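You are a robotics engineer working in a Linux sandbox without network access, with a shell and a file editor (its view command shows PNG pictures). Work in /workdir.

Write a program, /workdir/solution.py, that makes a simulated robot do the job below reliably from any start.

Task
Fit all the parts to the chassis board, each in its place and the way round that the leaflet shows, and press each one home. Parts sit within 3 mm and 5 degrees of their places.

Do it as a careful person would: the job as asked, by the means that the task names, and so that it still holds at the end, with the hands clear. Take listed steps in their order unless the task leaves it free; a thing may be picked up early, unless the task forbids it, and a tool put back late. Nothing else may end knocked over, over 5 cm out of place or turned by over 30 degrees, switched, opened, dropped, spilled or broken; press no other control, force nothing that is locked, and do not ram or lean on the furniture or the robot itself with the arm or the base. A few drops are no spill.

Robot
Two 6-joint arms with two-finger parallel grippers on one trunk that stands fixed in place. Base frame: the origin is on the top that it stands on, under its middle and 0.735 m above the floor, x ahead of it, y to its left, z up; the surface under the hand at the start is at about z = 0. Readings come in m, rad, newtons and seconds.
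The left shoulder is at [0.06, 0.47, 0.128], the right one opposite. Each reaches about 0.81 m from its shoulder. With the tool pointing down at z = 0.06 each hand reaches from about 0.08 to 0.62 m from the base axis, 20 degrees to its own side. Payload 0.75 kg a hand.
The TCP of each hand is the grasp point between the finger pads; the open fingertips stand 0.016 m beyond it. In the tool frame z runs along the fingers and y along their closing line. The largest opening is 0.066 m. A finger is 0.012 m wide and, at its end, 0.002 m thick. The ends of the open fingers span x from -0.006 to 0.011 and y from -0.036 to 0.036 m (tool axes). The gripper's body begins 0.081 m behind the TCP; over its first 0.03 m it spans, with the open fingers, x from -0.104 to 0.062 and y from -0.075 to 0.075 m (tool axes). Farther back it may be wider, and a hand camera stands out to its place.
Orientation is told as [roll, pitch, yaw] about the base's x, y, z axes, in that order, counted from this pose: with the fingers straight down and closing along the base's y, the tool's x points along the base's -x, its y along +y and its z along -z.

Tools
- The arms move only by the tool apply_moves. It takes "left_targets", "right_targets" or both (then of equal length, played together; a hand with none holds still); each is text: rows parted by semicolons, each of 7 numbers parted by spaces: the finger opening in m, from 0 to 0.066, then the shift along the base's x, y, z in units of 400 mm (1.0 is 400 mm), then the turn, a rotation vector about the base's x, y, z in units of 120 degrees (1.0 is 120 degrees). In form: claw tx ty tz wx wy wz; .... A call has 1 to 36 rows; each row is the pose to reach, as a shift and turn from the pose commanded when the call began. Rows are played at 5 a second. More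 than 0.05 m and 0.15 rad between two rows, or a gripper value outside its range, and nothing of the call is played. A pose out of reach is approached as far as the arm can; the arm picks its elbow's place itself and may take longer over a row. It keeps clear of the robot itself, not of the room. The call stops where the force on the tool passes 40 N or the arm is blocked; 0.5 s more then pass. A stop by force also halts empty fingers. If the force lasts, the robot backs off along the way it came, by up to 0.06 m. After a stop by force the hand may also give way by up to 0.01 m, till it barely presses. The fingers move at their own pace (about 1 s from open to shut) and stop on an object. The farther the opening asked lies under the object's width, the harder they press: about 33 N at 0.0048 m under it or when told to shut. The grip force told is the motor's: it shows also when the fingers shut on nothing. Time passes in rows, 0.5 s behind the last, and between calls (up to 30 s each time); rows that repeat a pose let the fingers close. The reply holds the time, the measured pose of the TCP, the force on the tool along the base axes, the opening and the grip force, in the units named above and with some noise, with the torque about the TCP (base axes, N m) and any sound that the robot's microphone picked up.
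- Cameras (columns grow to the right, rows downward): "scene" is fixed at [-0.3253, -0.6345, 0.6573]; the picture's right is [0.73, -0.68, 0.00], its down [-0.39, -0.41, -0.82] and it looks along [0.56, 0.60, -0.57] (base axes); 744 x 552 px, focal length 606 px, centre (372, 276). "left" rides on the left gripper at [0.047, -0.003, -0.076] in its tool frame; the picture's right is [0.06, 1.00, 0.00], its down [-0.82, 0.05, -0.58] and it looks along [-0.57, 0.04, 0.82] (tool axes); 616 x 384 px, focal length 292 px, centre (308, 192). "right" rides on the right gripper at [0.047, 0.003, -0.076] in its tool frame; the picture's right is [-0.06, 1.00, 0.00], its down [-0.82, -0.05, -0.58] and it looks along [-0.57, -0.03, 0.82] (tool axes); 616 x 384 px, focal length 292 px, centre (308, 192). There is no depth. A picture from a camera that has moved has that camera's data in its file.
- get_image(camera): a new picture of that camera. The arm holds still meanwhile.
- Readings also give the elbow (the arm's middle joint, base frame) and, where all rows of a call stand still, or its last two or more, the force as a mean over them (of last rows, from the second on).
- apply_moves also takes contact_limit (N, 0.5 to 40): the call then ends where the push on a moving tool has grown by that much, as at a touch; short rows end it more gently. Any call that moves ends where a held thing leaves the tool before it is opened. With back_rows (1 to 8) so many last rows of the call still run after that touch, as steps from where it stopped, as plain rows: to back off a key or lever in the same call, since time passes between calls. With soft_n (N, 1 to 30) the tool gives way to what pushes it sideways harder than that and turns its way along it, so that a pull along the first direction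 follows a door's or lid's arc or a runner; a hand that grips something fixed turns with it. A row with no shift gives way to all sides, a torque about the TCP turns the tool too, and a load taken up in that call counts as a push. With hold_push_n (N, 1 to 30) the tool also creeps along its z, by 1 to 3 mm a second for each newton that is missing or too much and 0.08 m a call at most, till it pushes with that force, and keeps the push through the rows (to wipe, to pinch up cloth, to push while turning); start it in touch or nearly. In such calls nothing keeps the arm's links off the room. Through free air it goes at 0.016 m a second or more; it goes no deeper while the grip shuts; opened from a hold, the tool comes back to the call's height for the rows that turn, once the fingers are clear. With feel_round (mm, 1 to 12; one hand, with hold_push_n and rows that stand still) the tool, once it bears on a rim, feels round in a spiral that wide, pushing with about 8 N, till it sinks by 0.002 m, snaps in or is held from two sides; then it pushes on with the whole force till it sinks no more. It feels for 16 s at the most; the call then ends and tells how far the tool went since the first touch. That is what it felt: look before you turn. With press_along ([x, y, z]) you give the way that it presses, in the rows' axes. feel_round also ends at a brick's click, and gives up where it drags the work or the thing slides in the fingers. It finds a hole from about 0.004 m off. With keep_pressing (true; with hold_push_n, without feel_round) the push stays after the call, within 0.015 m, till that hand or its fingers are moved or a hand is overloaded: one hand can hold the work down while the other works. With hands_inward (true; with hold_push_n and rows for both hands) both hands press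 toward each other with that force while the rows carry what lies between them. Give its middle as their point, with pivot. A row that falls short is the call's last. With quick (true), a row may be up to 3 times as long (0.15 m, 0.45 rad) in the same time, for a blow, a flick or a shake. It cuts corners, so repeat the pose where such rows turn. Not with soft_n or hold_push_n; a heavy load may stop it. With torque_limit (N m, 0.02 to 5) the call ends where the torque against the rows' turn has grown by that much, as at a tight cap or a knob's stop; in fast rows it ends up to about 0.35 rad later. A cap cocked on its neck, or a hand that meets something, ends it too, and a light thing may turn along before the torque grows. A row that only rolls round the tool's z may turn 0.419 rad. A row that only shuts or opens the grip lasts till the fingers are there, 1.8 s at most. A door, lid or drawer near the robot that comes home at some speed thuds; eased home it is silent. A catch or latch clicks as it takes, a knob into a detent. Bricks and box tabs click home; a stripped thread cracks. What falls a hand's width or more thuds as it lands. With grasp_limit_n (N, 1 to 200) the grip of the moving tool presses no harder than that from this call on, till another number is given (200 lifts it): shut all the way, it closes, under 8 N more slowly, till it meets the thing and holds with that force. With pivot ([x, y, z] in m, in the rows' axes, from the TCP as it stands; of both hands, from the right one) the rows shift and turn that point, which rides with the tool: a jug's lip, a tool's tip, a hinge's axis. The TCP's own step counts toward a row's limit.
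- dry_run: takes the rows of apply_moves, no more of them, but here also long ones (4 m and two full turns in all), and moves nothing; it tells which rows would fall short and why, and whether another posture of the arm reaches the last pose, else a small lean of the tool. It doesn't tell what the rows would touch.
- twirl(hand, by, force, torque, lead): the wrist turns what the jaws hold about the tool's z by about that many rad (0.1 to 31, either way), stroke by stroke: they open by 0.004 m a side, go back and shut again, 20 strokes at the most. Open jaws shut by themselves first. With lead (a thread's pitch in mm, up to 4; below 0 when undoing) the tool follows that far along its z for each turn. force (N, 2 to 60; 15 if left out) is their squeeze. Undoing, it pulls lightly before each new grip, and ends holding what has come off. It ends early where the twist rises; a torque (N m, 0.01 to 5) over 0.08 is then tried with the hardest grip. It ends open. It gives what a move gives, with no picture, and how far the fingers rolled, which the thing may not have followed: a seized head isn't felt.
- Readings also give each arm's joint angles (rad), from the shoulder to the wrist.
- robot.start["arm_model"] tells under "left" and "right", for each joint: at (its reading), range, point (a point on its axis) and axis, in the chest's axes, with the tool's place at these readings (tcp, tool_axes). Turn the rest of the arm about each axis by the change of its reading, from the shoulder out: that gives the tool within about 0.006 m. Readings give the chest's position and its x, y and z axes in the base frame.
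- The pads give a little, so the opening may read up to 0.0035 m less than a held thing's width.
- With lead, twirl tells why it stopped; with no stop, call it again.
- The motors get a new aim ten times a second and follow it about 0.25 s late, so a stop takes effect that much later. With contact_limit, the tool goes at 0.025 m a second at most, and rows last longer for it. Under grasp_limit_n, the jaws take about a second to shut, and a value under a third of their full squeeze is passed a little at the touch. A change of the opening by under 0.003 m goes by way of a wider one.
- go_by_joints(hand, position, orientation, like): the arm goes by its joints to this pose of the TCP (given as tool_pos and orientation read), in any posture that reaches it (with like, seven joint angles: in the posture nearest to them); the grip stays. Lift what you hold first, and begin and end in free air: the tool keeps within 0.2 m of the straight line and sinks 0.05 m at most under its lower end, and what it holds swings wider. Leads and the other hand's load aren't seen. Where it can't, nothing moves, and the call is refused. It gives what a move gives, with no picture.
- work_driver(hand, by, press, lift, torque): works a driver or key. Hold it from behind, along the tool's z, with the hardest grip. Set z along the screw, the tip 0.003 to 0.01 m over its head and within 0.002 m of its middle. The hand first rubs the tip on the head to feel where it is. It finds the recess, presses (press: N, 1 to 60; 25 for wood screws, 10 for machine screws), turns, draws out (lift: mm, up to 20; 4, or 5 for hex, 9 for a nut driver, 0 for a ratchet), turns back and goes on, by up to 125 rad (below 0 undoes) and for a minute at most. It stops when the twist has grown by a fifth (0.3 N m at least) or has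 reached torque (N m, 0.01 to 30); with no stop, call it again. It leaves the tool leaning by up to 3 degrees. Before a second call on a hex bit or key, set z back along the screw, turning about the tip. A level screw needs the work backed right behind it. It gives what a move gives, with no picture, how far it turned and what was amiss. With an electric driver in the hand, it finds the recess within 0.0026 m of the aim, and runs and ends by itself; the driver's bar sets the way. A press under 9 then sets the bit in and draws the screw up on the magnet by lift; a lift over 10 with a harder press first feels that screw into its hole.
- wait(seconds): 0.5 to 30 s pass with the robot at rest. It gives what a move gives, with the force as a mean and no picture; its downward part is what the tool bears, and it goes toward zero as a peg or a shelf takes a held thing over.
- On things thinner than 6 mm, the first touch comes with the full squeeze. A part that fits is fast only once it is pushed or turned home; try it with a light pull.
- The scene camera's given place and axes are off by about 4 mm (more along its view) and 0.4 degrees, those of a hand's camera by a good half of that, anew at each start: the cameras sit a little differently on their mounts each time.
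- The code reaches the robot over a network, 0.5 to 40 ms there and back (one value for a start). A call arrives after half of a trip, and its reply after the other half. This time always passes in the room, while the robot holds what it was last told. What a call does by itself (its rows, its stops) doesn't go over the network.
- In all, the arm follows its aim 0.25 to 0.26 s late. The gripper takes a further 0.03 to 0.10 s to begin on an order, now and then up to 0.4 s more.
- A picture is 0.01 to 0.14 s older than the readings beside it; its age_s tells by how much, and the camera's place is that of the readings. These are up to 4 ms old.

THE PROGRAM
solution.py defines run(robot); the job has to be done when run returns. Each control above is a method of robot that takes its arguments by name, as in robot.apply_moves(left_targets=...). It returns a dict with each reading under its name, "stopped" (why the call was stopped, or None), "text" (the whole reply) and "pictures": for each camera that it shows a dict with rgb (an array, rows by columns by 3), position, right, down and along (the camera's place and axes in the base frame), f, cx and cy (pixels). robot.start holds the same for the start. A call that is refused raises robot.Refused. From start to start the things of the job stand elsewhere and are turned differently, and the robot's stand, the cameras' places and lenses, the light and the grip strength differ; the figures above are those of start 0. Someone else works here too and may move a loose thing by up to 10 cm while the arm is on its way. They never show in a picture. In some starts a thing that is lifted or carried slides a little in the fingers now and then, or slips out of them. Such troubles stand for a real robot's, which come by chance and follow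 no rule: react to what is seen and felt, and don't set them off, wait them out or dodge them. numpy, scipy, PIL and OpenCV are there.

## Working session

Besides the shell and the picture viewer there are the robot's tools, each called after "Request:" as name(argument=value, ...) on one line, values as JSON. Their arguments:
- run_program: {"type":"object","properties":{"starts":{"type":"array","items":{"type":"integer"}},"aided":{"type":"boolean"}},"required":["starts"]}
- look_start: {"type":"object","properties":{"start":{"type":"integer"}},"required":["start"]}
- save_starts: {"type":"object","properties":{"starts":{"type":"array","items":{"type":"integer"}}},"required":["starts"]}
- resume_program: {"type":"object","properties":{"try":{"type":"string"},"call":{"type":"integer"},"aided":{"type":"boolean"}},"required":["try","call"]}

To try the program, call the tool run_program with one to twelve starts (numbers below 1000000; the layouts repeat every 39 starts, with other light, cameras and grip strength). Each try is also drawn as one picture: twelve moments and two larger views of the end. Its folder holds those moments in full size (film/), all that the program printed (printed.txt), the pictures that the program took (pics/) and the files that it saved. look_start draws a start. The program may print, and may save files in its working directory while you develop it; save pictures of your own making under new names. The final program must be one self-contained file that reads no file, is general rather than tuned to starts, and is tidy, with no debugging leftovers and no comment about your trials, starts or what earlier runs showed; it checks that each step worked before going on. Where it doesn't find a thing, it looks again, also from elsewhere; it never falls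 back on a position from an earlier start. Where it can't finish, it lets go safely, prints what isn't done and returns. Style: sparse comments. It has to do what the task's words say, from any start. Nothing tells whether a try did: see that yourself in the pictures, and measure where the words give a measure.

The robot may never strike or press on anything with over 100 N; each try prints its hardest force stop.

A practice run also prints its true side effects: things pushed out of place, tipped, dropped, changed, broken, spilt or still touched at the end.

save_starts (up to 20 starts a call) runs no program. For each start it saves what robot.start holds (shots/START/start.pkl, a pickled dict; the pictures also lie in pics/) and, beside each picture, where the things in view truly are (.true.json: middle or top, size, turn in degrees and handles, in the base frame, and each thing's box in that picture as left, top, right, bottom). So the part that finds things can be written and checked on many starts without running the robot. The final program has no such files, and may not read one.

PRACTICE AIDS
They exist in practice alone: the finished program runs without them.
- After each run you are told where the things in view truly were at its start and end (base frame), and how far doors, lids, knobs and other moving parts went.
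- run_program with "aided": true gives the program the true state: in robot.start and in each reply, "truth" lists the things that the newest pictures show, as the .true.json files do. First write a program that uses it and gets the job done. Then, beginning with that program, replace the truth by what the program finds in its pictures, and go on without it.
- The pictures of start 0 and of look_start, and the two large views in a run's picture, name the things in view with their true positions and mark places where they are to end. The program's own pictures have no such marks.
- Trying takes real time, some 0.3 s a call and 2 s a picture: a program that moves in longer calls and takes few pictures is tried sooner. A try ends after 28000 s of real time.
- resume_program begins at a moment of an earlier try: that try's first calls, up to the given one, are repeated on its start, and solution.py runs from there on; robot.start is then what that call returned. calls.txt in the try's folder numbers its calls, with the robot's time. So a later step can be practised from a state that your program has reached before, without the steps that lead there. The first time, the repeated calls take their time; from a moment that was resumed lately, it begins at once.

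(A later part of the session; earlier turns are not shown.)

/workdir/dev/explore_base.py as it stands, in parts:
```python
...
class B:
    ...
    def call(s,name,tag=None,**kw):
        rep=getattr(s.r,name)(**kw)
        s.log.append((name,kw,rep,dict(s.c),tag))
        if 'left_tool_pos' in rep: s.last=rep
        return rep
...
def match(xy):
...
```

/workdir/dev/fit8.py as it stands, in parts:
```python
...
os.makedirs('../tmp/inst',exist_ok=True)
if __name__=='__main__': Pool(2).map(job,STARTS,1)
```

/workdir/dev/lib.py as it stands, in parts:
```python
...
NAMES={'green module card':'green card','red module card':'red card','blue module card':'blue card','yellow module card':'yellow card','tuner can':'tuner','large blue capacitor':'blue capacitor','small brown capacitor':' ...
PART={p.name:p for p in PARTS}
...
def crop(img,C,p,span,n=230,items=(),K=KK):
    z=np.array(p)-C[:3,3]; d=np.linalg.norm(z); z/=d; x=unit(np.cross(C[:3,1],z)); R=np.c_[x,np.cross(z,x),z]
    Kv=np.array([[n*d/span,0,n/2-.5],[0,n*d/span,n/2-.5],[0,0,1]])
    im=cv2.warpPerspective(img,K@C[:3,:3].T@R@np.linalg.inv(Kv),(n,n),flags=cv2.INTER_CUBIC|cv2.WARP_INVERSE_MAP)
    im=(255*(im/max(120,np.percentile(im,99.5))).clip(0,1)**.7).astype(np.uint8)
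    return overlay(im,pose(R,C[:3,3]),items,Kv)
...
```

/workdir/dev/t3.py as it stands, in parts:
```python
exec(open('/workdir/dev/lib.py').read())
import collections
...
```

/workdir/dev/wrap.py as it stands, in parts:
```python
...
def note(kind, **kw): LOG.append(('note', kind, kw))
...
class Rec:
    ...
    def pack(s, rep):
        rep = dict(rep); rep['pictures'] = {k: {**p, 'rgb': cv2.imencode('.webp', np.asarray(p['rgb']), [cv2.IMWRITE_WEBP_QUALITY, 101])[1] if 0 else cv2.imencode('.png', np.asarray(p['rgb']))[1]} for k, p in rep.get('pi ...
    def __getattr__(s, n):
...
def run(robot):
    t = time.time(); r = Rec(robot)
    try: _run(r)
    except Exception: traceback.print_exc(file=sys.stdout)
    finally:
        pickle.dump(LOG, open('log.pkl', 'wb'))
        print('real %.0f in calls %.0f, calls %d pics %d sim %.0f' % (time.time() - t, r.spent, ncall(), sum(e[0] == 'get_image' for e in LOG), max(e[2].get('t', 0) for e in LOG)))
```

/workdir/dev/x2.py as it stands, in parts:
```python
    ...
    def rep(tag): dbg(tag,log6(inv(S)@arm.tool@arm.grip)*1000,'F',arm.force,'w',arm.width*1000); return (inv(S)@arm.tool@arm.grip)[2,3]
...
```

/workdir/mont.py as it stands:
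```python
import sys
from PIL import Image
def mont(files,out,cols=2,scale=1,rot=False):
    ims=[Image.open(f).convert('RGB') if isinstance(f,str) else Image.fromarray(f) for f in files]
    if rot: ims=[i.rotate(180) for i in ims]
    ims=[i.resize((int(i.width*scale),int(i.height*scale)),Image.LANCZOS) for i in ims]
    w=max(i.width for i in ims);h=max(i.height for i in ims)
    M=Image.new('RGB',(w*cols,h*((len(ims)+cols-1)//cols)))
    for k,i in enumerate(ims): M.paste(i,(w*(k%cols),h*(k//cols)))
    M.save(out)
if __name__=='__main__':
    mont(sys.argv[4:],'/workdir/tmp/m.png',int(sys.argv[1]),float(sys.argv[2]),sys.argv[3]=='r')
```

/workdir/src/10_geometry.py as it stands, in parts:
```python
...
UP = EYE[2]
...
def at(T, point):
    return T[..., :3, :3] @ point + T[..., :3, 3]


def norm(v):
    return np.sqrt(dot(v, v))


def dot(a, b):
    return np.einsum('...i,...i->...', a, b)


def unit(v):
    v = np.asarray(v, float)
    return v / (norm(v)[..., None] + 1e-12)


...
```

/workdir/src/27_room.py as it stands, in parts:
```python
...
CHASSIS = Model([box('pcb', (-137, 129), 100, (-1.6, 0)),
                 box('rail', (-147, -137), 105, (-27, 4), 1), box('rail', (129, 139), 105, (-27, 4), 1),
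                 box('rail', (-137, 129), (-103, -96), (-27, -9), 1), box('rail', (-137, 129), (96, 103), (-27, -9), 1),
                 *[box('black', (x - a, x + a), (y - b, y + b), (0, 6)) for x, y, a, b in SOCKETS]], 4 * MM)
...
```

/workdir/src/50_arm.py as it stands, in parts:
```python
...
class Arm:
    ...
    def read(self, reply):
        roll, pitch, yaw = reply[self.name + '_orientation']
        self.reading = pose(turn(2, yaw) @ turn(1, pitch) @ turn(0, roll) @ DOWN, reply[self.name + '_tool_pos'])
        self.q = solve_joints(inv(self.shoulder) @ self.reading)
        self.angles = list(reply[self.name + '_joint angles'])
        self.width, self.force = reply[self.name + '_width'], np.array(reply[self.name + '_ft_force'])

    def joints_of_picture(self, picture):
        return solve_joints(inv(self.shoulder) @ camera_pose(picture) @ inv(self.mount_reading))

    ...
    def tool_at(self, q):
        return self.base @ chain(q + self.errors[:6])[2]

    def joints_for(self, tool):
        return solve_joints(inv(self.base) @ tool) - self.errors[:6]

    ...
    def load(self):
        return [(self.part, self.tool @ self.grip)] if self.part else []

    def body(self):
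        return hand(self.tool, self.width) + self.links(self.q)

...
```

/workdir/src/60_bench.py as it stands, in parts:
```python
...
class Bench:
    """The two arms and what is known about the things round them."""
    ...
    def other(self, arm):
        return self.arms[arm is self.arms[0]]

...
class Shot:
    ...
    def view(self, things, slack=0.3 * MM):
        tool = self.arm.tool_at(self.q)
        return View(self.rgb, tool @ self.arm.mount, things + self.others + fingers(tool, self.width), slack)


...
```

```bash
cd /workdir; cat > dev/pv.py <<'E'
# pv.py RUN [filter] : crops of noted pictures with overlay
exec(open('/workdir/dev/lib.py').read())
def loadlog(run):
    L=pickle.load(open(f'/workdir/runs/{run}/log.pkl','rb')); out=[]; n=-1; img=None
    for e in L:
        if e[0]!='note':
            n+=1
            if e[0]=='get_image': img=list(e[2]['pictures'].values())[0]['rgb']
        elif e[1]=='pic': out.append(dict(e[2],n=n,png=img))
    return out
if __name__=='__main__':
    tiles=[]
    for run in sys.argv[1].split(','):
      for p in loadlog(run):
        if len(sys.argv)>2 and not any(a in p['part'] for a in sys.argv[2:]): continue
        part=PART[p['part']]; im=crop(cv2.imdecode(p['png'],1),p['cam'],at(p['T'],part.centre),part.radius*3,300,[(part,p['T'])])
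        cv2.putText(im,'%s %d %s'%(run[-7:],p['n'],p['tag']),(2,12),0,.45,(255,255,0)); tiles.append(im)
    while len(tiles)%5: tiles.append(tiles[0]*0)
    cv2.imwrite('/workdir/tmp/m.png',np.vstack([np.hstack(tiles[i:i+5]) for i in range(0,len(tiles),5)])[...,::-1])
E
python3 dev/pv.py 010_start38; ls runs/010_start38/film; grep 'reply' runs/010_start1/printed.txt | head -2 | cut -c1-700
```

```text
00_0s.png
01_28s.png
02_57s.png
03_92s.png
04_120s.png
05_158s.png
06_198s.png
07_247s.png
08_312s.png
09_406s.png
10_504s.png
11_607s.png
[106]    reply {'left hand out of reach, approached as far as the arm can': "row 6 (row 6: the arm would meet the robot's body; short by 0.013 m and 0.035 rad)"}
[113]    reply {'left hand out of reach, approached as far as the arm can': "row 2 (row 2: the arm would meet the robot's body; short by 0.004 m and 0.0 rad)"}
```

View /workdir/tmp/m.png

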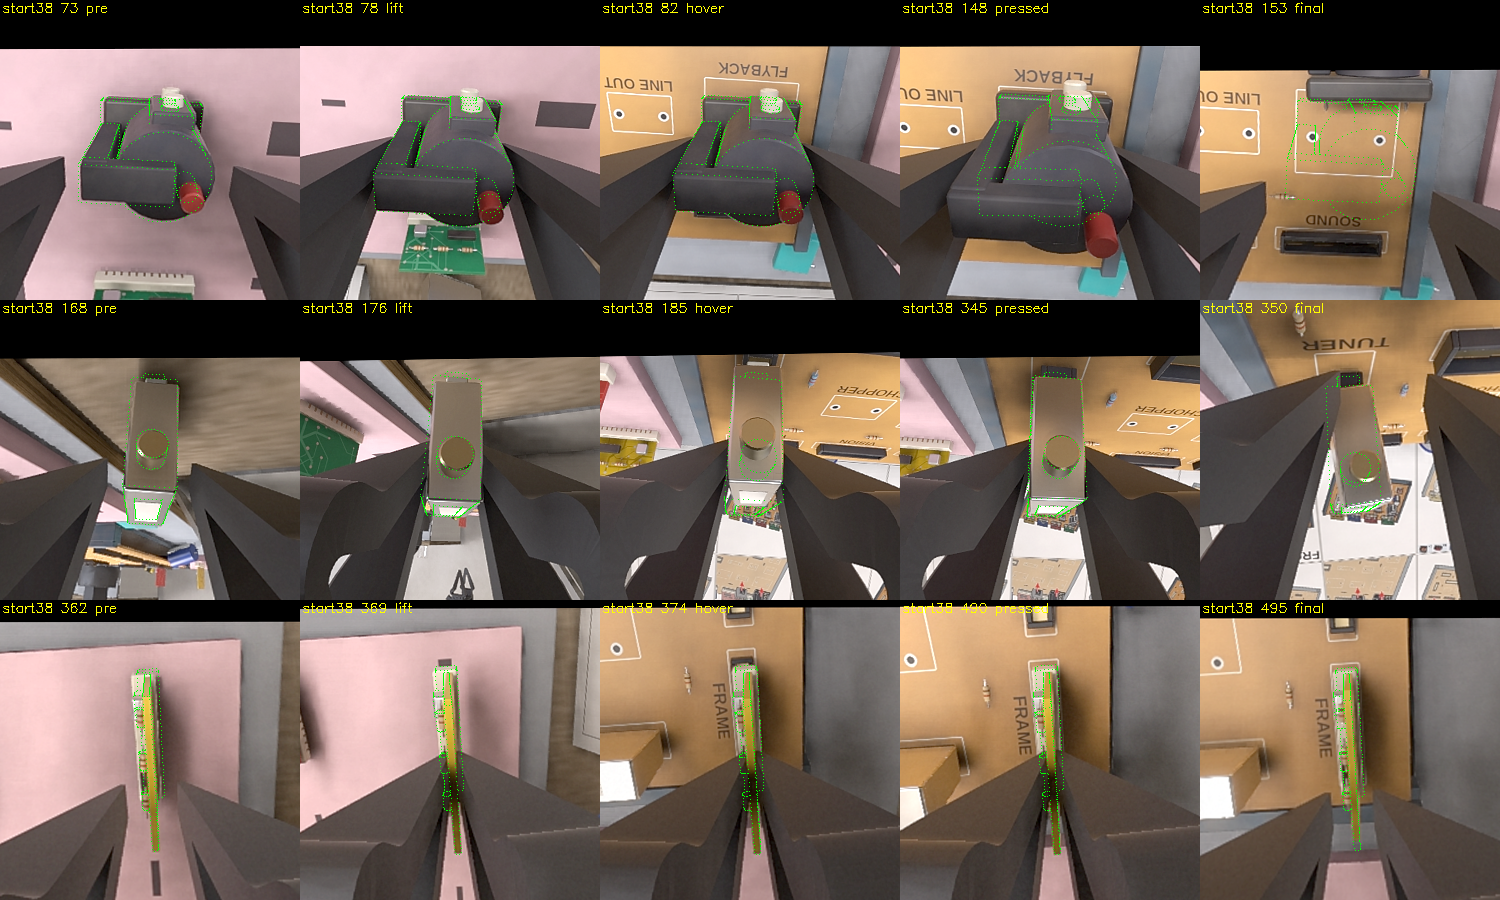

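```bash
cd /workdir; cat > dev/t4.py <<'E'
exec(open('/workdir/dev/lib.py').read())
for s in (38,1,9,14,16,24):
    L=pickle.load(open(f'/workdir/runs/010_start{s}/log.pkl','rb')); n=-1
    for e in L:
        if e[0]!='note':
            n+=1
            if e[0]=='get_image':
                t=e[2]['truth']; t=t['things'] if isinstance(t,dict) else t; tr={NAMES.get(x['name'],x['name']):x for x in t}
                if 'chassis board' in tr: cb=tr['chassis board']
        elif e[1]=='cal': ch=e[2]['ch']; off=at(ch,CHASSIS.centre)-cb['centre']; print(s,'off',off*1000, e[2]['e'][0][12:15]*1000,e[2]['e'][1][12:15]*1000)
        elif e[1]=='pic':
            p=e[2]; part=PART[p['part']]; x=tr.get(part.name)
            if x: print('  ',n,part.name,p['tag'],((at(p['T'],part.centre)-x['centre']-off)*1000).round(1),x['tilt'],x['foot_top_z'],x['size'])
E
python3 dev/t4.py
```

```text
38 off [4.087 2.171 1.5  ] [0.864 1.259 4.52 ] [-0.234 -2.743 -2.876]
   73 flyback transformer pre [-3.1 -0.3  2.8] 0 [0.018, 0.077] [0.042, 0.035, 0.06]
   78 flyback transformer lift [-3.6  0.5  2.5] 0 [0.056, 0.116] [0.042, 0.035, 0.06]
   82 flyback transformer hover [-2.1  0.4  3.2] 1 [0.042, 0.102] [0.042, 0.035, 0.06]
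   148 flyback transformer pressed [  3.6   0.1 -13.5] 2 [0.041, 0.103] [0.042, 0.035, 0.06]
   153 flyback transformer final [41.8 -3.1  8.8] 90 [0.037, 0.072] [0.042, 0.035, 0.06]
   168 tuner pre [-3.4  2.3 -1.5] 0 [0.0, 0.046] [0.016, 0.063, 0.046]
   176 tuner lift [-3.7  3.8 -0.7] 2 [0.037, 0.084] [0.016, 0.063, 0.046]
   185 tuner hover [ 3.1 -0.5  4.7] 2 [0.043, 0.09] [0.016, 0.063, 0.046]
   345 tuner pressed [ 1.8 -0.3  1.2] 1 [0.037, 0.083] [0.016, 0.063, 0.046]
   350 tuner final [ 2.7 -0.9 -0.1] 6 [0.037, 0.084] [0.016, 0.063, 0.046]
   362 yellow card pre [3.3 1.3 1.3] 0 [0.018, 0.069] [0.052, 0.009, 0.052]
   369 yellow card lift [2.6 0.2 0. ] 1 [0.057, 0.109] [0.052, 0.009, 0.052]
   374 yellow card hover [ 1.7 -0.3 -0.9] 3 [0.049, 0.103] [0.052, 0.009, 0.052]
   490 yellow card pressed [ 2.3 -0.1 -1.4] 2 [0.037, 0.09] [0.052, 0.009, 0.052]
   495 yellow card final [2.4 1.2 5.3] 2 [0.038, 0.091] [0.052, 0.009, 0.052]
1 off [-0.594 -2.554  1.5  ] [-0.187 -1.535 -2.835] [-0.111 -0.066 -0.751]
   65 yellow transformer pre [-0.6  2.1 -5.3] 0 [0.0, 0.038] [0.034, 0.028, 0.038]
   69 yellow transformer lift [-1.8  2.1 -1.6] 1 [0.041, 0.078] [0.034, 0.028, 0.038]
   74 yellow transformer hover [-0.2  0.3 -0.8] 3 [0.043, 0.083] [0.034, 0.028, 0.038]
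   96 yellow transformer pressed [-0.6  0.1  0.1] 4 [0.036, 0.077] [0.034, 0.028, 0.038]
   101 yellow transformer final [ 8.6 -3.2 -4.5] 22 [0.032, 0.077] [0.034, 0.028, 0.038]
   112 tuner pre [-0.8  0.4 -1.8] 0 [0.011, 0.057] [0.016, 0.063, 0.046]
   127 tuner lift [ 1.3  0.7 -1.7] 1 [0.053, 0.099] [0.016, 0.063, 0.046]
   132 tuner hover [ 0.4  0.6 -0.5] 2 [0.05, 0.098] [0.016, 0.063, 0.046]
   246 tuner pressed [ 0.8 -0.1 -1. ] 1 [0.042, 0.089] [0.016, 0.063, 0.046]
   252 tuner final [ 0.2 -0.1 -3.7] 8 [0.037, 0.091] [0.016, 0.063, 0.046]
   266 yellow card pre [ 1.7  0.4 -0.6] 0 [0.018, 0.069] [0.052, 0.009, 0.052]
   272 yellow card lift [-0.7  1.1 -3.8] 0 [0.058, 0.11] [0.052, 0.009, 0.052]
   278 yellow card hover [ 1.3 -1.  -4.7] 2 [0.052, 0.105] [0.052, 0.009, 0.052]
   399 yellow card pressed [ 1.5 -3.4 -8.5] 6 [0.039, 0.096] [0.052, 0.009, 0.052]
   404 yellow card final [ 0.8 -3.3 -0.8] 7 [0.038, 0.095] [0.052, 0.009, 0.052]
9 off [-1.572 -1.857  1.5  ] [-0.064 -0.183 -2.27 ] [-1.858  1.176  0.221]
   67 yellow transformer pre [-0.6  0.3 -1.8] 0 [0.011, 0.049] [0.034, 0.028, 0.038]
   71 yellow transformer lift [ 0.5 -0.1  0.6] 3 [0.052, 0.091] [0.034, 0.028, 0.038]
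   75 yellow transformer hover [-0.4  0.6 -0.2] 2 [0.044, 0.082] [0.034, 0.028, 0.038]
   138 yellow transformer pressed [-0.9  1.1  0. ] 2 [0.032, 0.071] [0.034, 0.028, 0.038]
   143 yellow transformer final [-0.5 -2.2  1.5] 1 [0.033, 0.071] [0.034, 0.028, 0.038]
   152 mains choke pre [-0.  -0.1  0.4] 0 [0.018, 0.046] [0.024, 0.018, 0.028]
   156 mains choke lift [-0.3 -0.2 -0.2] 0 [0.058, 0.087] [0.024, 0.018, 0.028]
   162 mains choke hover [ 0.4  0.3 -0.4] 0 [0.046, 0.074] [0.024, 0.018, 0.028]
14 off [ 0.437 -1.146  1.5  ] [-2.123  1.069 -3.145] [ 2.032 -0.005 -1.221]
   70 flyback transformer pre [0.6 2.2 0.4] 21 [0.005, 0.079] [0.042, 0.035, 0.06]
   75 flyback transformer lift [0.3 1.1 3. ] 20 [0.045, 0.119] [0.042, 0.035, 0.06]
   80 flyback transformer hover [-0.   0.1  3.7] 1 [0.038, 0.098] [0.042, 0.035, 0.06]
   245 flyback transformer pressed [ 5.9 -0.8 -7.5] 7 [0.031, 0.095] [0.042, 0.035, 0.06]
   250 flyback transformer final [ 7.8 -3.3 -8.3] 19 [0.031, 0.099] [0.042, 0.035, 0.06]
   262 blue capacitor pre [-1.4 -0.   1.7] 0 [0.018, 0.062] [0.024, 0.025, 0.044]
   266 blue capacitor lift [-0.8  0.1  2.3] 0 [0.058, 0.101] [0.024, 0.025, 0.044]
   282 blue capacitor hover [-93.1  63.4 -12.3] 14 [0.055, 0.104] [0.024, 0.025, 0.044]
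   399 blue capacitor pressed [-93.7  63.3 -28.2] 15 [0.055, 0.104] [0.024, 0.025, 0.044]
   405 blue capacitor final [-87.4  63.8 -17.3] 15 [0.055, 0.104] [0.024, 0.025, 0.044]
   418 relay pre [-215.5  -66.3  -17.3] 13 [0.031, 0.062] [0.02, 0.016, 0.027]
   424 relay lift [-211.2  -70.    20.8] 13 [0.031, 0.062] [0.02, 0.016, 0.027]
   427 relay hover [-237.1  148.4    9.5] 13 [0.031, 0.062] [0.02, 0.016, 0.027]
   535 relay pressed [-238.3  148.3    1.8] 14 [0.03, 0.062] [0.02, 0.016, 0.027]
   541 relay final [-237.8  145.2    2.2] 14 [0.03, 0.062] [0.02, 0.016, 0.027]
16 off [2.174 0.958 1.5  ] [-2.444 -1.681 -4.663] [-1.507 -1.272  0.116]
   68 yellow transformer pre [-2.6  2.2 -2.3] 0 [0.0, 0.038] [0.034, 0.028, 0.038]
   74 yellow transformer lift [-2.6 -0.8 -0.2] 0 [0.038, 0.076] [0.034, 0.028, 0.038]
   80 yellow transformer hover [ 0.1 -0.4 -0.9] 1 [0.045, 0.083] [0.034, 0.028, 0.038]
   148 yellow transformer pressed [-0.1 -0.3 -0.2] 3 [0.036, 0.076] [0.034, 0.028, 0.038]
   153 yellow transformer final [ 0.1 -0.9  0.1] 0 [0.037, 0.075] [0.034, 0.028, 0.038]
   168 tuner pre [ 0.8  0.1 -0.8] 8 [0.009, 0.063] [0.016, 0.063, 0.046]
   174 tuner lift [ 3.2  1.2 -1. ] 8 [0.049, 0.103] [0.016, 0.063, 0.046]
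   177 tuner hover [-0.6 -1.8 -0.3] 1 [0.05, 0.096] [0.016, 0.063, 0.046]
24 off [-2.837  1.306  1.5  ] [-0.752  1.849 -3.259] [ 0.519 -0.598 -0.69 ]
   68 brown capacitor pre [-0.7  2.5 -3.5] 0 [0.017, 0.051] [0.02, 0.02, 0.034]
   74 brown capacitor lift [-2.5  5.2 -2.9] 2 [0.055, 0.089] [0.02, 0.02, 0.034]
   86 brown capacitor hover [ 0.  -1.8 -2.8] 2 [0.05, 0.084] [0.02, 0.02, 0.034]
   245 brown capacitor pressed [ 1.  -2.5 -4.4] 1 [0.049, 0.083] [0.02, 0.02, 0.034]
   251 brown capacitor final [ -1.2 -11.9 -22.5] 0 [0.049, 0.083] [0.02, 0.02, 0.034]
   259 long chip pre [4.  0.4 0.4] 0 [0.0, 0.014] [0.052, 0.015, 0.014]
   265 long chip lift [ 4.2  0.1 -0.2] 2 [0.041, 0.056] [0.052, 0.015, 0.014]
   271 long chip hover [ 0.7  0.6 -0. ] 1 [0.051, 0.066] [0.052, 0.015, 0.014]
   351 long chip pressed [ 0.9 -0.   0.7] 3 [0.047, 0.063] [0.052, 0.015, 0.014]
   357 long chip final [-3.5 -2.1  1.8] 39 [0.036, 0.063] [0.052, 0.015, 0.014]
   375 fuse carrier pre [-14.4   9.1   3.9] 90 [0.0, 0.011] [0.027, 0.011, 0.022]
   388 fuse carrier lift [-22.6   4.9  44. ] 90 [0.0, 0.011] [0.027, 0.011, 0.022]
   402 fuse carrier hover [-229.5 -364.2   56.5] 90 [0.0, 0.011] [0.027, 0.011, 0.022]
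```

```bash
cd /workdir; cat > dev/cmp.py <<'E'
import sys,re
out=''
for l in open(sys.argv[1]):
    if not l.startswith('[') or 'settled' in l or 'out of reach' in l: continue
    m=re.match(r'\[(\d+)\] (down|press) (.*?) \[(.*?)\] F \[(.*?)\]',l)
    if m:
        v=[float(x) for x in m[4].split()]; out+=' %s(%.1f,%.1f|%.1f|%.0fN)'%(m[2][0],*v[:3],float(m[5].split()[2]))
    elif re.search('reply|grip pad| at |STUCK|width',l): out+='\n'+re.sub(r' +',' ',re.sub(r'(\.\d)\d+',r'\1',l.strip()))[:170]
print(out)
E
for s in 9 16 14 24; do echo == $s; python3 dev/cmp.py runs/010_start$s/printed.txt | head -19; done; python3 - <<'E'
import pickle,glob
print(sorted({round(pickle.load(open(f,'rb'))['pictures'][h]['f'],1) for f in glob.glob('/workdir/shots/*/start.pkl') for h in ('left','right')}))
E
```

```text
== 9

[63] yellow transformer at [ 231.0 -255.7 16.4] up [-0.0 0.0 1. ] [11.0 11.9 10.2 6.7 8.1 8.6]
[63] grip pad [-0. 0. 16.] close [-0. -1. 0.] appr [-0.2 0. -0.9] w 26.0
[69] width 25.4 31.8 moved [ 0.1 0.4 1.2 -2.4 -0.0 -1.9]
[70] width 25.1 [-0.4 -0.4 -3.3] d(-0.3,3.6|4.1|8N) d(0.0,-3.7|4.2|5N) d(3.1,-0.5|4.1|3N) d(-3.7,-0.1|4.3|7N) d(-0.2,2.0|4.4|4N) d(-1.9,-1.4|4.3|5N) d(1.7,-0.3|4.3|5N)
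[127] STUCK [ 2.4 -1.1 5.1 -2. -2.9 1.0] F [-1.1 0.2 -3.1] w 25.1 p(-0.8,1.1|4.3|3N) p(-1.4,1.3|4.2|10N) p(-2.1,1.5|1.4|6N)
[131] reply {'heard': 'snap'} p(-2.8,1.6|-1.1|9N) p(-3.0,1.6|-1.4|15N) p(-3.1,1.6|-1.4|14N) p(-3.2,1.7|-1.5|20N) p(-3.3,1.8|-1.6|21N) p(-3.6,1.8|-1.6|25N)
[147] mains choke at [ 298.3 -171.9 25.4] up [0. 0. 1.] [8.8 8.7 8.0 9.0 4.8 4.7]
[147] grip pad [ 1. 0. 12.8] close [0. 1. 0.] appr [-0.5 0. -0.8] w 15.9
[154] width 13.7 32.1 moved [-0.4 -0.8 1.4 7.5 2.9 2.6]
[155] width 13.7 [ 0. -0.1 -3.4] d(-1.0,3.0|3.7|2N) d(-1.1,-2.4|3.8|3N) d(3.8,0.7|3.9|5N) d(-3.2,-0.5|3.8|5N) d(-0.4,3.3|3.6|4N) d(-0.8,-2.3|3.9|6N) d(2.1,-0.1|3.8|6N) d(-3.2,0.4|3.8|4N) d(-1.1,1.9|3.6|4N) d(0.0,-0.8|3.7|4N) d(1.2,-0.8|3.8|3N) d(-0.9,-0.4|3.5|3N) d(0.5,-0.3|4.0|3N) p(-0.9,0.7|3.9|4N) p(-2.1,1.2|3.7|6N) p(-3.3,1.9|3.9|7N) p(-5.1,2.6|3.8|10N) p(-6.9,3.0|3.8|12N) p(-7.8,3.4|3.6|13N) p(-9.5,3.3|3.5|15N) p(-11.7,4.3|3.3|17N) p(-13.5,4.8|3.3|20N)
== 16

[65] yellow transformer at [ 471.2 -405.5 5.0] up [ 0.0 -0.1 0.9] [7.8 7.5 6.9 8.8 6.9 7.8]
[65] grip pad [ 0. 0. 16.] close [0. 1. 0.] appr [-0.2 0. -0.9] w 26.0
[72] width 25.1 32.9 moved [-0.2 0.9 0.6 -2.0 -1.8 0.1]
[73] width 25.1 [ 0.6 0.3 -3. ] d(-0.3,3.9|4.2|3N) d(-0.7,-2.6|4.7|3N) d(0.7,-0.3|5.4|0N) d(-4.5,0.4|4.3|6N) d(0.2,2.5|4.5|1N) d(-0.5,-1.5|4.4|3N) d(2.0,-0.2|3.4|4N) d(-1.4,-0.5|4.1|5N)
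[137] STUCK [-0.8 -0.8 5.2 -5.7 -8.1 2.5] F [-2.6 -3.3 -1.9] w 25.1 p(-1.1,-0.8|4.2|2N) p(-1.6,-0.3|4.2|12N) p(-1.8,0.2|4.5|13N) p(-2.8,0.4|4.2|12N) p(-3.4,0.4|4.0|15N) p(-3.9,0.6|3.8|20N) p(-5.5,1.3|3.9|21N) p(-8.0,2.9|3.7|24N) p(-8.7,3.5|3.7|28N)
[157] delay line at [392.4 415.1 51.7] up [ 0.1 0.1 -0.9] [4.4 5.1 4.7 4.6 4.5 4.6]
[165] tuner at [493.0 179.5 20.3] up [-0. -0.1 0.9] [5.1 3. 2.7 4.5 3.4 2.2]
[165] grip pad [-5.6 0. 13.0] close [0. 1. 0.] appr [ 0.7 0. -0.7] w 54.0
[172] width 52.8 32.6 moved [-1.4 -0.7 -0.9 3.2 -1.7 -3.6]
[173] width 52.8 [-0.6 1. -2.9] d(0.6,3.0|5.1|3N) d(1.4,-2.4|5.3|4N) d(1.9,1.3|4.9|9N) d(-1.9,0.9|5.4|3N) d(0.3,2.9|5.4|4N) d(-0.7,-2.0|5.2|4N) d(1.9,0.5|4.7|4N) d(-1.7,1.9|5.1|4N) d(1.5,0.9|4.5|4N) d(0.8,-0.8|4.6|5N) d(1.5,2.5|5.0|3N) d(0.3,1.0|4.5|4N) d(0.4,0.5|5.0|3N) p(0.2,0.8|4.0|4N) p(0.2,0.8|3.9|7N) p(0.4,0.8|3.8|14N) p(0.5,0.8|3.6|15N) p(1.7,0.3|3.2|18N)
[275] reply {'heard': 'snap'} p(2.1,0.3|-0.6|17N) p(2.6,0.4|-0.6|21N) p(2.9,0.4|-0.6|24N) p(4.2,0.7|-0.5|27N)
== 14

[65] flyback transformer at [190.4 251.4 20.2] up [-0.2 0.2 0.9] [5.3 5.3 7.3 5.6 4.9 5.4]
[65] grip pad [ 0.7 -0.2 28.1] close [ 1. -0. -0.] appr [ 0. 0.2 -0.9] w 39.3
[73] width 39.9 21.1 moved [-0.2 -0.5 -0.2 2.0 -1.7 -1.3]
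[74] width 39.9 [-0.4 -0.5 -4.3] d(0.8,3.0|8.7|12N) d(2.7,-7.1|8.7|12N) d(3.1,-0.4|8.6|12N) d(-2.5,-0.2|8.5|12N) d(0.7,2.1|8.4|8N) d(2.1,-2.3|8.2|8N) d(3.9,-1.1|8.5|12N) d(-2.4,-1.3|8.2|10N) d(0.1,0.1|8.3|11N) d(-0.7,-1.4|7.0|7N) d(1.8,-0.1|8.6|8N) d(-0.8,-1.0|6.1|7N) d(-0.9,-0.0|6.7|6N) p(-0.8,0.1|4.2|6N)
[236] reply {'heard': 'snap'} p(-0.8,0.2|3.1|12N) p(-0.5,0.5|2.6|16N) p(-0.3,0.7|2.6|19N) p(-0.2,0.9|2.4|19N) p(-0.0,1.0|2.3|25N) p(0.2,4.4|-3.5|20N) p(0.6,6.5|-6.7|23N) p(0.9,7.1|-8.2|25N)
[246] reply {'heard': 'pop'}
[258] blue capacitor at [ 411.0 -406. 26.8] up [ 0.0 -0. 1. ] [7.8 7.7 7.4 7.4 7.2 7.3]
[258] grip pad [-0.2 0.9 19.0] close [ 0.9 0.2 -0. ] appr [-0. 0. -1.] w 23.8
[264] width 23.7 20.7 moved [ 0.0 -0.0 0.5 1.0 1.9 0.9]
[265] width 23.7 [ 0.5 -0.1 -3.6]
[269] reply {'stopped': 'stopped in row 8 (right hand): the held thing left the tool; the commanded pose is now the measured one'} d(1.4,2.7|1.6|2N) d(-1.7,-6.5|1.8|1N) d(2.8,-0.1|0.5|1N) d(-6.3,-3.1|2.0|1N) d(0.0,2.8|1.9|2N) d(0.5,-3.1|0.6|2N) d(1.7,-0.4|2.3|1N) d(-0.7,-0.8|0.6|1N) d(2.6,0.5|0.6|1N) d(1.1,-1.9|2.4|3N) d(3.2,-1.5|-0.3|0N) d(-0.8,0.2|1.5|2N) d(1.1,-0.5|-1.0|2N) p(0.6,-0.5|-1.0|-1N) p(1.2,-0.5|-5.9|0N) p(0.4,-0.8|-8.7|1N) p(0.9,-0.9|-13.8|2N) p(0.6,0.1|-14.7|0N) p(0.5,0.0|-14.8|12N) p(0.3,0.0|-14.7|16N) p(0.2,0.0|-14.8|20N) p(-0.6,0.4|-15.0|20N)
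[409] relay at [ 250.0 -273.2 23.6] up [0.2 0.1 0.9] [-3.6 -3.6 -3.0 -3.1 -3.2 -2.9 ]
[409] grip pad [ 0. 0. 10.6] close [-0. -1. -0.] appr [ 0. 0. -1.] w 16.0
[422] width 0.0 16.5 moved [ 0.6 -0.2 -0.1 -0.0 4.6 2.0]
[423] width 0.0 [ 0.6 -1. -2.7] d(4.4,6.0|-9.0|7N) d(2.8,-1.6|-7.1|2N) d(4.5,1.1|-6.2|1N) d(-0.6,2.6|-6.2|2N) d(1.1,0.9|-5.8|2N) d(1.4,-2.4|-4.5|2N) d(4.0,-0.3|-4.8|1N) d(-1.6,-0.3|-3.5|2N) d(0.8,1.1|-0.6|1N) d(0.5,-0.7|-0.4|1N) d(1.8,0.1|-0.9|1N) d(-1.2,-0.1|-0.1|2N) d(0.5,-0.4|1.0|1N) p(0.5,-0.4|-1.8|1N) p(1.1,-0.7|-5.4|2N) p(0.6,-0.8|-8.9|3N) p(0.5,-0.8|-8.9|10N) p(0.5,-0.8|-8.9|17N) p(0.4,-0.8|-8.9|22N) p(0.3,-0.8|-8.9|29N) p(0.2,-0.8|-8.8|32N)
[533] reply {'stopped': 'stopped in row 10 (right hand): the force on the tool passed its limit at 46 N (the readings are from after the stop); the commanded pose is now 
== 24

[64] brown capacitor at [380.9 281.3 20.7] up [-0.0 -0.1 0.9] [6.0 5.7 6.2 6.3 6.2 5.7 ]
[64] grip pad [ 0.1 0.1 15.0] close [-0.7 0.7 0. ] appr [-0.1 -0.1 -0.9] w 19.9
[72] width 18.5 29.8 moved [-0.3 -0.3 0.0 0.4 -2.6 -4.8]
[73] width 18.4 [ 0.8 -0.5 -4.6] d(2.7,2.4|10.2|24N) d(0.3,-0.9|10.2|25N) d(2.7,0.6|9.8|32N) d(-1.8,0.0|10.1|30N) d(0.1,1.7|9.8|31N) d(0.1,0.6|10.0|34N) d(1.1,0.3|9.7|35N) d(-1.0,-1.8|9.7|38N) d(0.9,2.0|9.9|29N) d(0.5,1.2|9.8|34N) d(0.7,0.8|9.8|36N) d(-0.2,0.1|10.0|35N) d(-0.4,0.0|9.9|38N)
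[243] reply {'stopped': 'stopped in row 4 (left hand): the force on the tool passed its limit at 41 N (the readings are from after the stop); the commanded pose is now th
[255] long chip at [ 365.0 -464.2 7.7] up [ 0.0 -0.0 1. ] [ 8.3 9.5 8.2 11.4 11.1 10.5]
[255] grip pad [-0. 0. 4.1] close [-0. -1. -0.] appr [ 0. 0. -1.] w 14.0
[263] width 14.1 30.2 moved [ 0.1 0.1 -0.1 -1.9 -3.2 -4.7]
[264] width 14.1 [ 0.1 -1.1 -2.2] d(-0.4,3.6|4.5|6N) d(-0.5,-1.9|4.0|3N) d(2.5,0.2|4.2|3N) d(-2.2,0.2|4.4|5N) d(0.0,2.5|4.0|6N) d(0.2,-2.1|3.5|5N) d(1.9,0.4|4.1|8N) d(-1.5,-2.1|3.4|6N) d(-0.1,1.0|3.9|5N) d(0.2,-1.9|3.1|6N) d(-0.1,-1.9|3.2|7N) d(-0.4,-1.9|2.8|6N) d(-0.5,-0.1|3.6|5N) p(-1.4,-1.8|2.2|4N) p(-1.0,-1.9|1.5|11N) p(-0.9,-1.8|1.5|17N) p(-0.9,-1.7|1.6|22N) p(-0.9,-1.7|1.5|26N) p(-0.8,-1.7|1.5|29N) p(-1.0,-1.6|1.6|35N)
[349] reply {'stopped': 'stopped in row 11 (right hand): the force on the tool passed its limit at 43 N (the readings are from after the stop); the commanded pose is now 
[361] fuse carrier at [479.8 406.5 6.4] up [-0.0 -0.0 1. ] [8.8 8.2 8.9 6.3 8.8 7.4]
[361] grip pad [0. 0. 5.] close [0. 1. 0.] appr [ 0. 0. -1.] w 11.0
[386] width 0.0 24.0 moved [ 0.4 -0.1 -0.5 2.5 4.7 1.6]
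[387] width 0.0 [ 0.4 0. -2.7]
[407] reply {'stopped': 'stopped in row 2 (left hand): the force on the tool passed its limit at 43 N (the readings are from after the stop); the commanded pose is now th
[415] reply {'stopped': 'stopped in row 4 (left hand): the force on the tool passed its limit at 42 N (the readings are from after the stop); the commanded pose is now th d(4.9,-0.3|14.0|4N)
[291.5]
```

```bash
cd /workdir
python3 dev/pv.py 010_start24,010_start1 cap chip fuse transf
```

```text
(no output)
```

View /workdir/tmp/m.png

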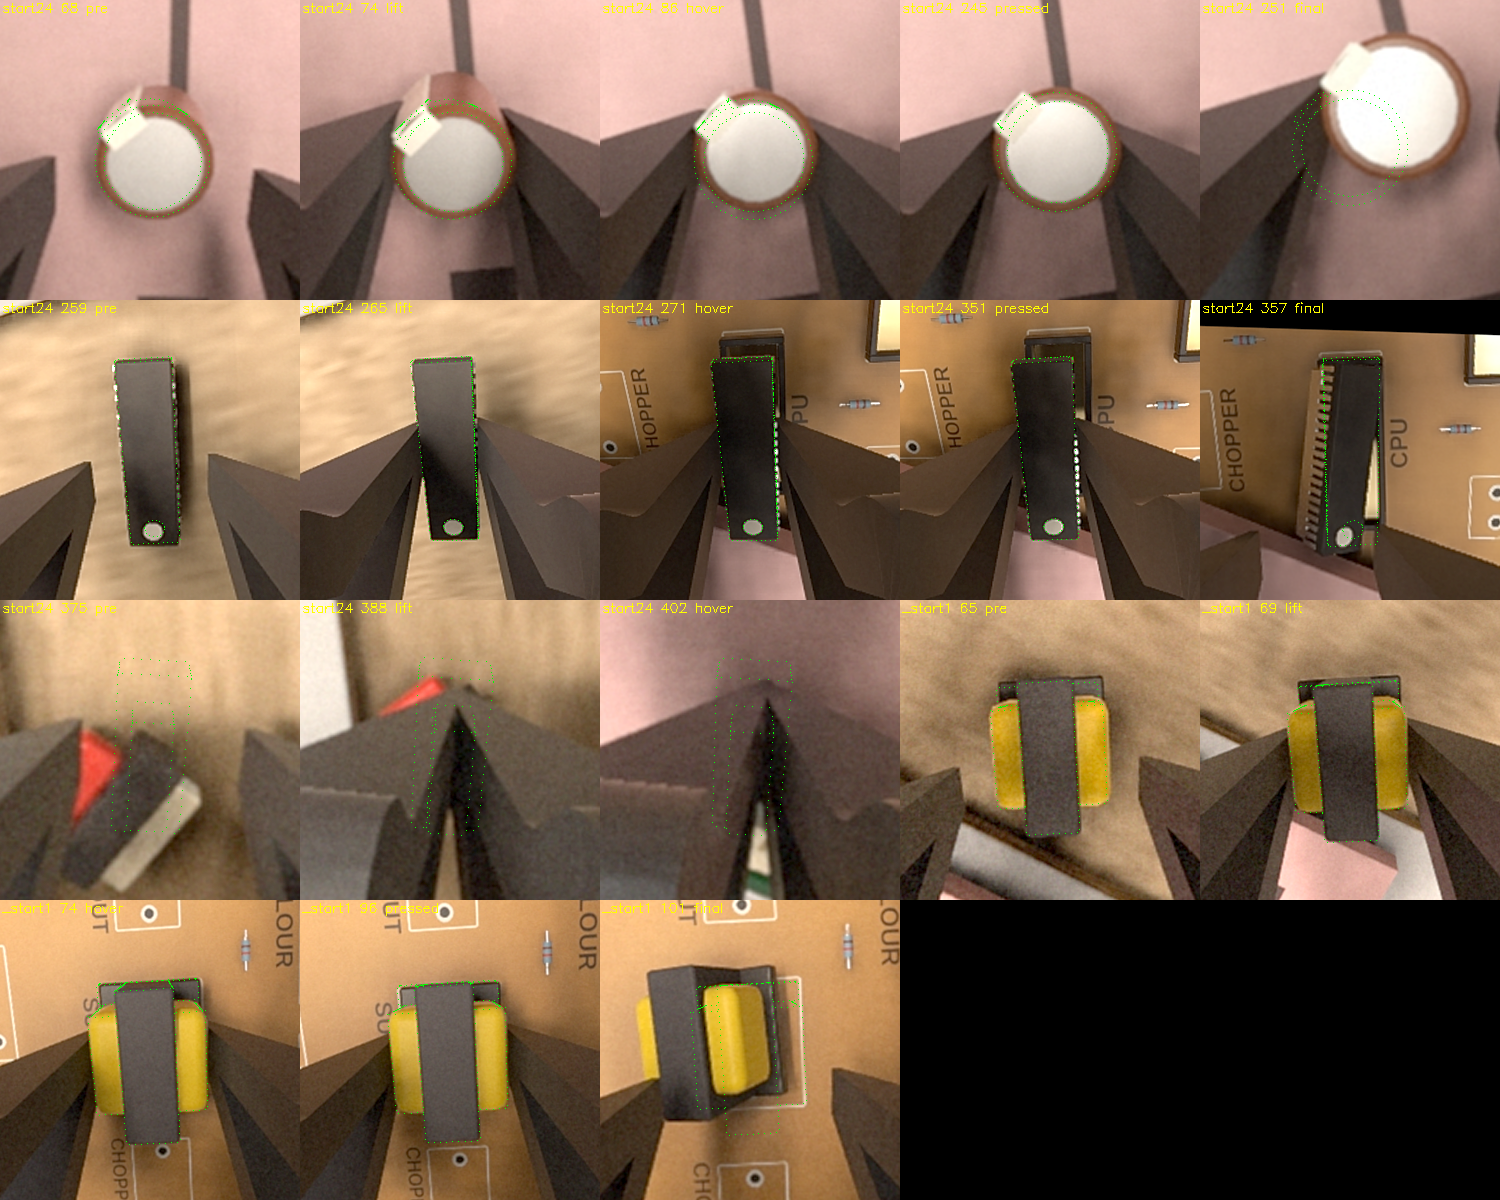

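```bash
cd /workdir
cat > dev/replay.py <<'E'
exec(open('/workdir/dev/lib.py').read())
def dbg(*a): pass
def note(*a,**k): pass
class Fake:
    def __init__(s,start): s.start=start
def things(rep):
    t=rep.get('truth') or []; t=t['things'] if isinstance(t,dict) else t
    return {NAMES.get(x['name'],x['name']):x for x in t}
def replay(run):
    L=pickle.load(open(f'/workdir/runs/{run}/log.pkl','rb')); b=Bench(Fake(L[0][2])); shots={}; n=-1; notes=[]; qs={}
    for e in L:
        if e[0]=='note': notes.append((n,e[1],e[2])); continue
        n+=1
        if e[0]=='get_image':
            if e[1]['camera']=='scene': continue
            arm=b.arms[e[1]['camera']=='right']; p=e[2]['pictures'][arm.name]; arm.q=arm.joints_of_picture(p)
            shots[n]=Shot(cv2.imdecode(p['rgb'],1),arm,arm.q,arm.width,b.other(arm).body()); shots[n].truth=things(e[2])
        elif 'left_tool_pos' in e[2]:
            for a in b.arms: a.read(e[2])
            qs[n]=[a.q for a in b.arms]
    for n,k,d in notes:
        if k=='cal':
            for a,x in zip(b.arms,d['e']): a.errors=x
            b.chassis=d['ch']; b.mat=d.get('mat'); b.leaflet=d.get('leaflet'); b.ncal=n
    return b,shots,notes,qs
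E
cat > dev/t5.py <<'E'
exec(open('/workdir/dev/replay.py').read())
b,shots,notes,qs=replay('010_start14')
for n in (395,396,528,530): print(n,at(b.arms[1].tool_at(qs[n][1]),.016*UP)*1000)
for run,ns,name in (('010_start1',range(58,62),'yellow transformer'),('010_start24',range(58,65),'brown capacitor'),('010_start16',range(58,66),'yellow transformer')):
    b,shots,notes,qs=replay(run); part=PART[name]; T=[d['T'] for n,k,d in notes if k=='pic' and d['part']==name][0]
    S=[shots[n] for n in ns if n in shots and n>b.ncal]
    for s in S:
        v=s.view([]); d=v.camera[:3,3]-at(T,part.centre); print(run,norm(d).round(3),unit(d))
E
python3 dev/t5.py; python3 mont.py 2 0.9 n runs/010_start24/film/06* runs/010_start14/film/09*
```

```text
395 [273.339  31.466  38.253]
396 [273.29   31.482  38.16 ]
528 [230.666 -58.519  38.358]
530 [230.601 -58.455  38.359]
010_start1 0.201 [-0.075 -0.176  0.981]
010_start24 0.179 [-0.114 -0.138  0.984]
010_start16 0.19 [ 0.02  -0.204  0.979]
```

View /workdir/tmp/m.png

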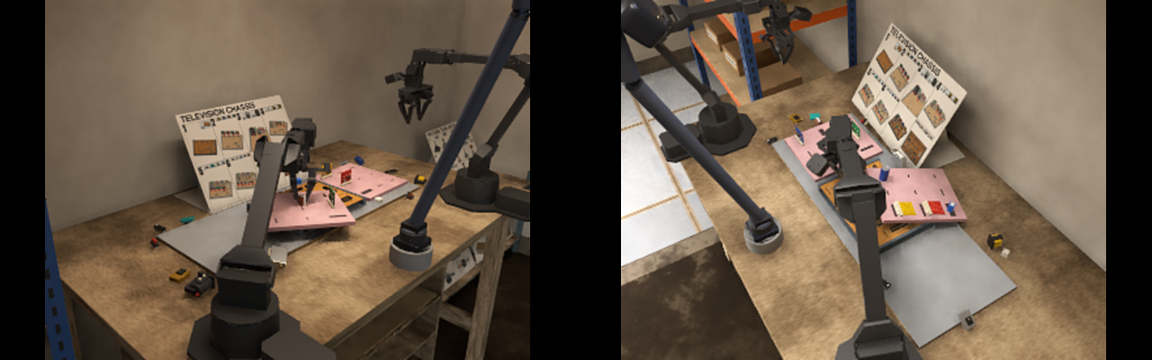

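```bash
cd /workdir; cat > dev/t6.py <<'E'
exec(open('/workdir/dev/replay.py').read())
b,shots,notes,qs=replay('010_start9')
np.set_printoptions(precision=0,suppress=True,linewidth=220,formatter={'float':lambda x:'%4.0f'%x})
for n,k,d in notes:
    if k=='glide' and 163<=n<=205:
        a=b.arms[d['arm']=='right']; i=int(d['arm']=='right'); g=a.joints_for(d['goal']); q0=qs[max(m for m in qs if m<n)][i]
        h=d['heading']; used=(prev*[1-h,1+h]).mean(0)
        print(n,d['learn'],'want',(g-q0)*1000,'got',(qs[n][i]-q0)*1000,'cmd-q',(g+used-qs[n][i])*1000,'err',(d['tool']-d['goal'])[:3,3].dot(np.eye(3)*1e4))
    if k=='glide': prev=d['lead']
print(prev*1000)
E
python3 dev/t6.py
```

```text
163 0.5 want [  -5   12   -9   -1   -7    2] got [  -8   11   -7    2   -3   -2] cmd-q [  -2   14  -12   -4   -4   12] err [   5  -14   -9]
164 0.5 want [   3    0   -2   -3   -4    4] got [  -0   -0    1   -1   -9    2] cmd-q [   9    0  -13   -5    2   11] err [  15   -3   -1]
165 0.5 want [   3    1   -3   -3    5    2] got [   4    1   -3   -4    3    6] cmd-q [   7    3  -12   -2    0    4] err [  -2    4    1]
166 0 want [  -1    7   11    5  -15  -11] got [   0    6    9    2  -17   -7] cmd-q [  -4   15    5    5    2   -6] err [  -0    9   17]
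167 0 want [  -1   -7  -10   -1   21    4] got [   0   -3  -16   -6   16    7] cmd-q [  -5  -20   -6    2    5    7] err [   7   20    5]
168 0.5 want [   8  -13   27    1   -8    5] got [  11  -11   26    3  -12    5] cmd-q [   5  -18    4   -1    3   10] err [ -11   14   -3]
169 0.5 want [  -2   -2    2   -2    3   -0] got [  -1   -1    1   -7   -1    4] cmd-q [  -7  -18    3    3    4   -2] err [   2    7   -3]
170 0.5 want [  -2   -1    0    5    4   -4] got [  -4   -0   -1   11    7   -9] cmd-q [  -2  -11   -1   -4   -1    2] err [   5   -1    1]
171 0 want [   2    6   13   -2  -20   -1] got [   0    6   10    6  -22  -10] cmd-q [   9   14    5  -11    4   10] err [   6    9   17]
172 0 want [   2   -7  -10  -12   22   15] got [   3   -7  -12  -17   18   26] cmd-q [   5  -18  -10    2    4    0] err [   5    8    5]
173 0.5 want [  -9   -6   16   11   -3  -22] got [ -10   -6    8    6    1  -14] cmd-q [  -5  -18   10    4   -2   -8] err [  19    3   22]
174 0.5 want [   2   -0    7    5   -4   -8] got [  -1   -0    3   11   -2  -16] cmd-q [   8   -3   11   -5   -2    4] err [   8    6   20]
175 0.5 want [   2    0    5   -7   -2    9] got [   2    1    2   -9   -2   14] cmd-q [   7   -1   11   -1   -2    5] err [   6    2    2]
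176 0.5 want [   0   -1    2    2   -0   -5] got [   0   -0    0    7    3   -8] cmd-q [   1  -10   12   -7   -4    2] err [  -8    2    2]
177 0.5 want [   0   -1    2   -5   -3    3] got [   1   -0    1   -3   -2    5] cmd-q [  -0   -8   12   -3   -3    5] err [  -7    3    2]
178 0.5 want [  -1   -0    1   -1   -1   -3] got [  -1   -1    2   -3   -3   -2] cmd-q [  -2   -3    5   -1   -0    0] err [   1    0    0]
179 0 want [  -0    8   10    5  -16   -7] got [  -0    5    7   -2   -9   -1] cmd-q [  -1   16   14    3   -9   -5] err [   6   -7   19]
180 0 want [   0   -6   -9    3   13    2] got [   1   -4  -19   -6   16    6] cmd-q [   0  -19   -2    5   -2    1] err [  14   11   21]
181 0.5 want [   4   23  -33    3   13    6] got [   5   20  -28   -3    9    7] cmd-q [   6   17  -17    1    5    5] err [   4   -4    5]
182 0.5 want [  -1    3   -5    6    4   -1] got [   0    7   -8    2   -0   -3] cmd-q [  -3   12  -11    2    7    4] err [   5   12   -7]
183 0.5 want [  -1   -4    3    3    4    2] got [  -0    1    0    4   10    2] cmd-q [  -3  -23   14   -1   -0    5] err [  -9   -2  -24]
184 0.5 want [  -1   -5    3   -1   -5   -1] got [   0   -0    1  -10    4    8] cmd-q [  -2  -25   15    7  -12   -6] err [  -2  -16  -32]
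185 0.5 want [  -1   -4    2    9  -10   -9] got [  -0   -5    2   10   -8   -7] cmd-q [  -3  -22   14   -2   -8   -1] err [  -5    1    6]
186 0 want [  -1    8   12    3  -19   -7] got [  -2    4   14   11  -20  -12] cmd-q [  -0   17   11   -9   -6    5] err [  -5    1   18]
187 0 want [   1   -4  -16  -12   21   12] got [   1   -5  -29  -10   34   11] cmd-q [   4  -21    1   -5  -11    6] err [  -0   10   48]
188 0.5 want [  -5   -7   31    2  -21   -9] got [  -6  -13   41   -0  -26   -8] cmd-q [  -5  -15    4    2   -2   -2] err [   5  -14    7]
189 0.5 want [   1    7  -10    3    5   -2] got [  -0    1   -2    5    2   -5] cmd-q [   4   19  -21   -2    5    4] err [  -1  -11    9]
190 0.5 want [   1    6   -8   -3    3    4] got [  -0    4   -4    2   -2   -1] cmd-q [   5   18  -21   -7    8   11] err [   3   -2    2]
191 0 want [   1    9    7   -0  -13   -1] got [   1    7    7   -5  -17    2] cmd-q [   4   20   10    2   -1   -2] err [  12    3   16]
192 0 want [   0   -6  -13    1   24    4] got [   0   -7  -18   -1   22    4] cmd-q [   1  -17  -13   -0    7    8] err [  10   14   34]
193 0.5 want [   7   -4   20   -0   -8    6] got [   9   -3   20   -4  -14    8] cmd-q [   4  -19   10    1    1    6] err [  -1    9   -3]
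194 0.5 want [  -2   -1   -0    4    5   -3] got [  -4   -0    1   10    6   -8] cmd-q [  -2   -9   -7   -7    5    4] err [   5   -5   -7]
195 0.5 want [   3   -1   -1   -6   -1    5] got [  -1   -1   -9   -4    7    6] cmd-q [   9   -8   -3   -6   -8    6] err [  18   -0   25]
196 0.5 want [   3   -0    8   -2   -8   -1] got [   3    0   12   -2   -8    1] cmd-q [   8   -2    6   -4   -2    1] err [   2  -10  -16]
197 0.5 want [   1   -0   -4    1   -0   -2] got [   1   -0   -7    1   -1   -6] cmd-q [   3   -3  -15   -4    3    6] err [   4   10   15]
198 0.5 want [  -0    0    3   -0    1    4] got [  -1    1   -2   -1    8    3] cmd-q [   1   -1   13   -4   -3    7] err [   2   -0    9]
199 0 want [   0    6   16    5  -24   -6] got [  -0    5   13   10  -22  -10] cmd-q [   3   18   13  -10   -4    6] err [  -2    7   18]
200 0 want [   1   -7   -9  -10   18   11] got [   1   -3  -27   -9   30   10] cmd-q [   3  -24    1   -6   -7    8] err [   3   18   29]
201 0.5 want [  -5   -8   27    3  -17   -7] got [  -3   -8   29   -3  -19   -1] cmd-q [  -7  -19    9    2    0   -4] err [  -1   -1   -5]
202 0 want [  -2    7    9    9  -15  -12] got [  -2    1   16   14  -21  -14] cmd-q [  -4   23    3   -6    5    1] err [  -1   -3   17]
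203 0 want [   1   -2  -19   -9   25    9] got [   1    1  -33  -11   33   11] cmd-q [   3  -22   -3   -4   -2    5] err [   6   16   24]
204 0.5 want [   3   13  -14   -2    2    5] got [   1   16  -17   -6    6    5] cmd-q [   9   15  -14   -1    2    7] err [  16   -6   -8]
205 0.5 want [   2   -3    3    4   -3    0] got [   4   -0    2   -4   -1    7] cmd-q [   6  -21   11    7   -3   -2] err [  -3   -4  -17]
[[  -3  -19  -22   -3    5   -1]
 [   7   17   -3   -1    2    7]]
```

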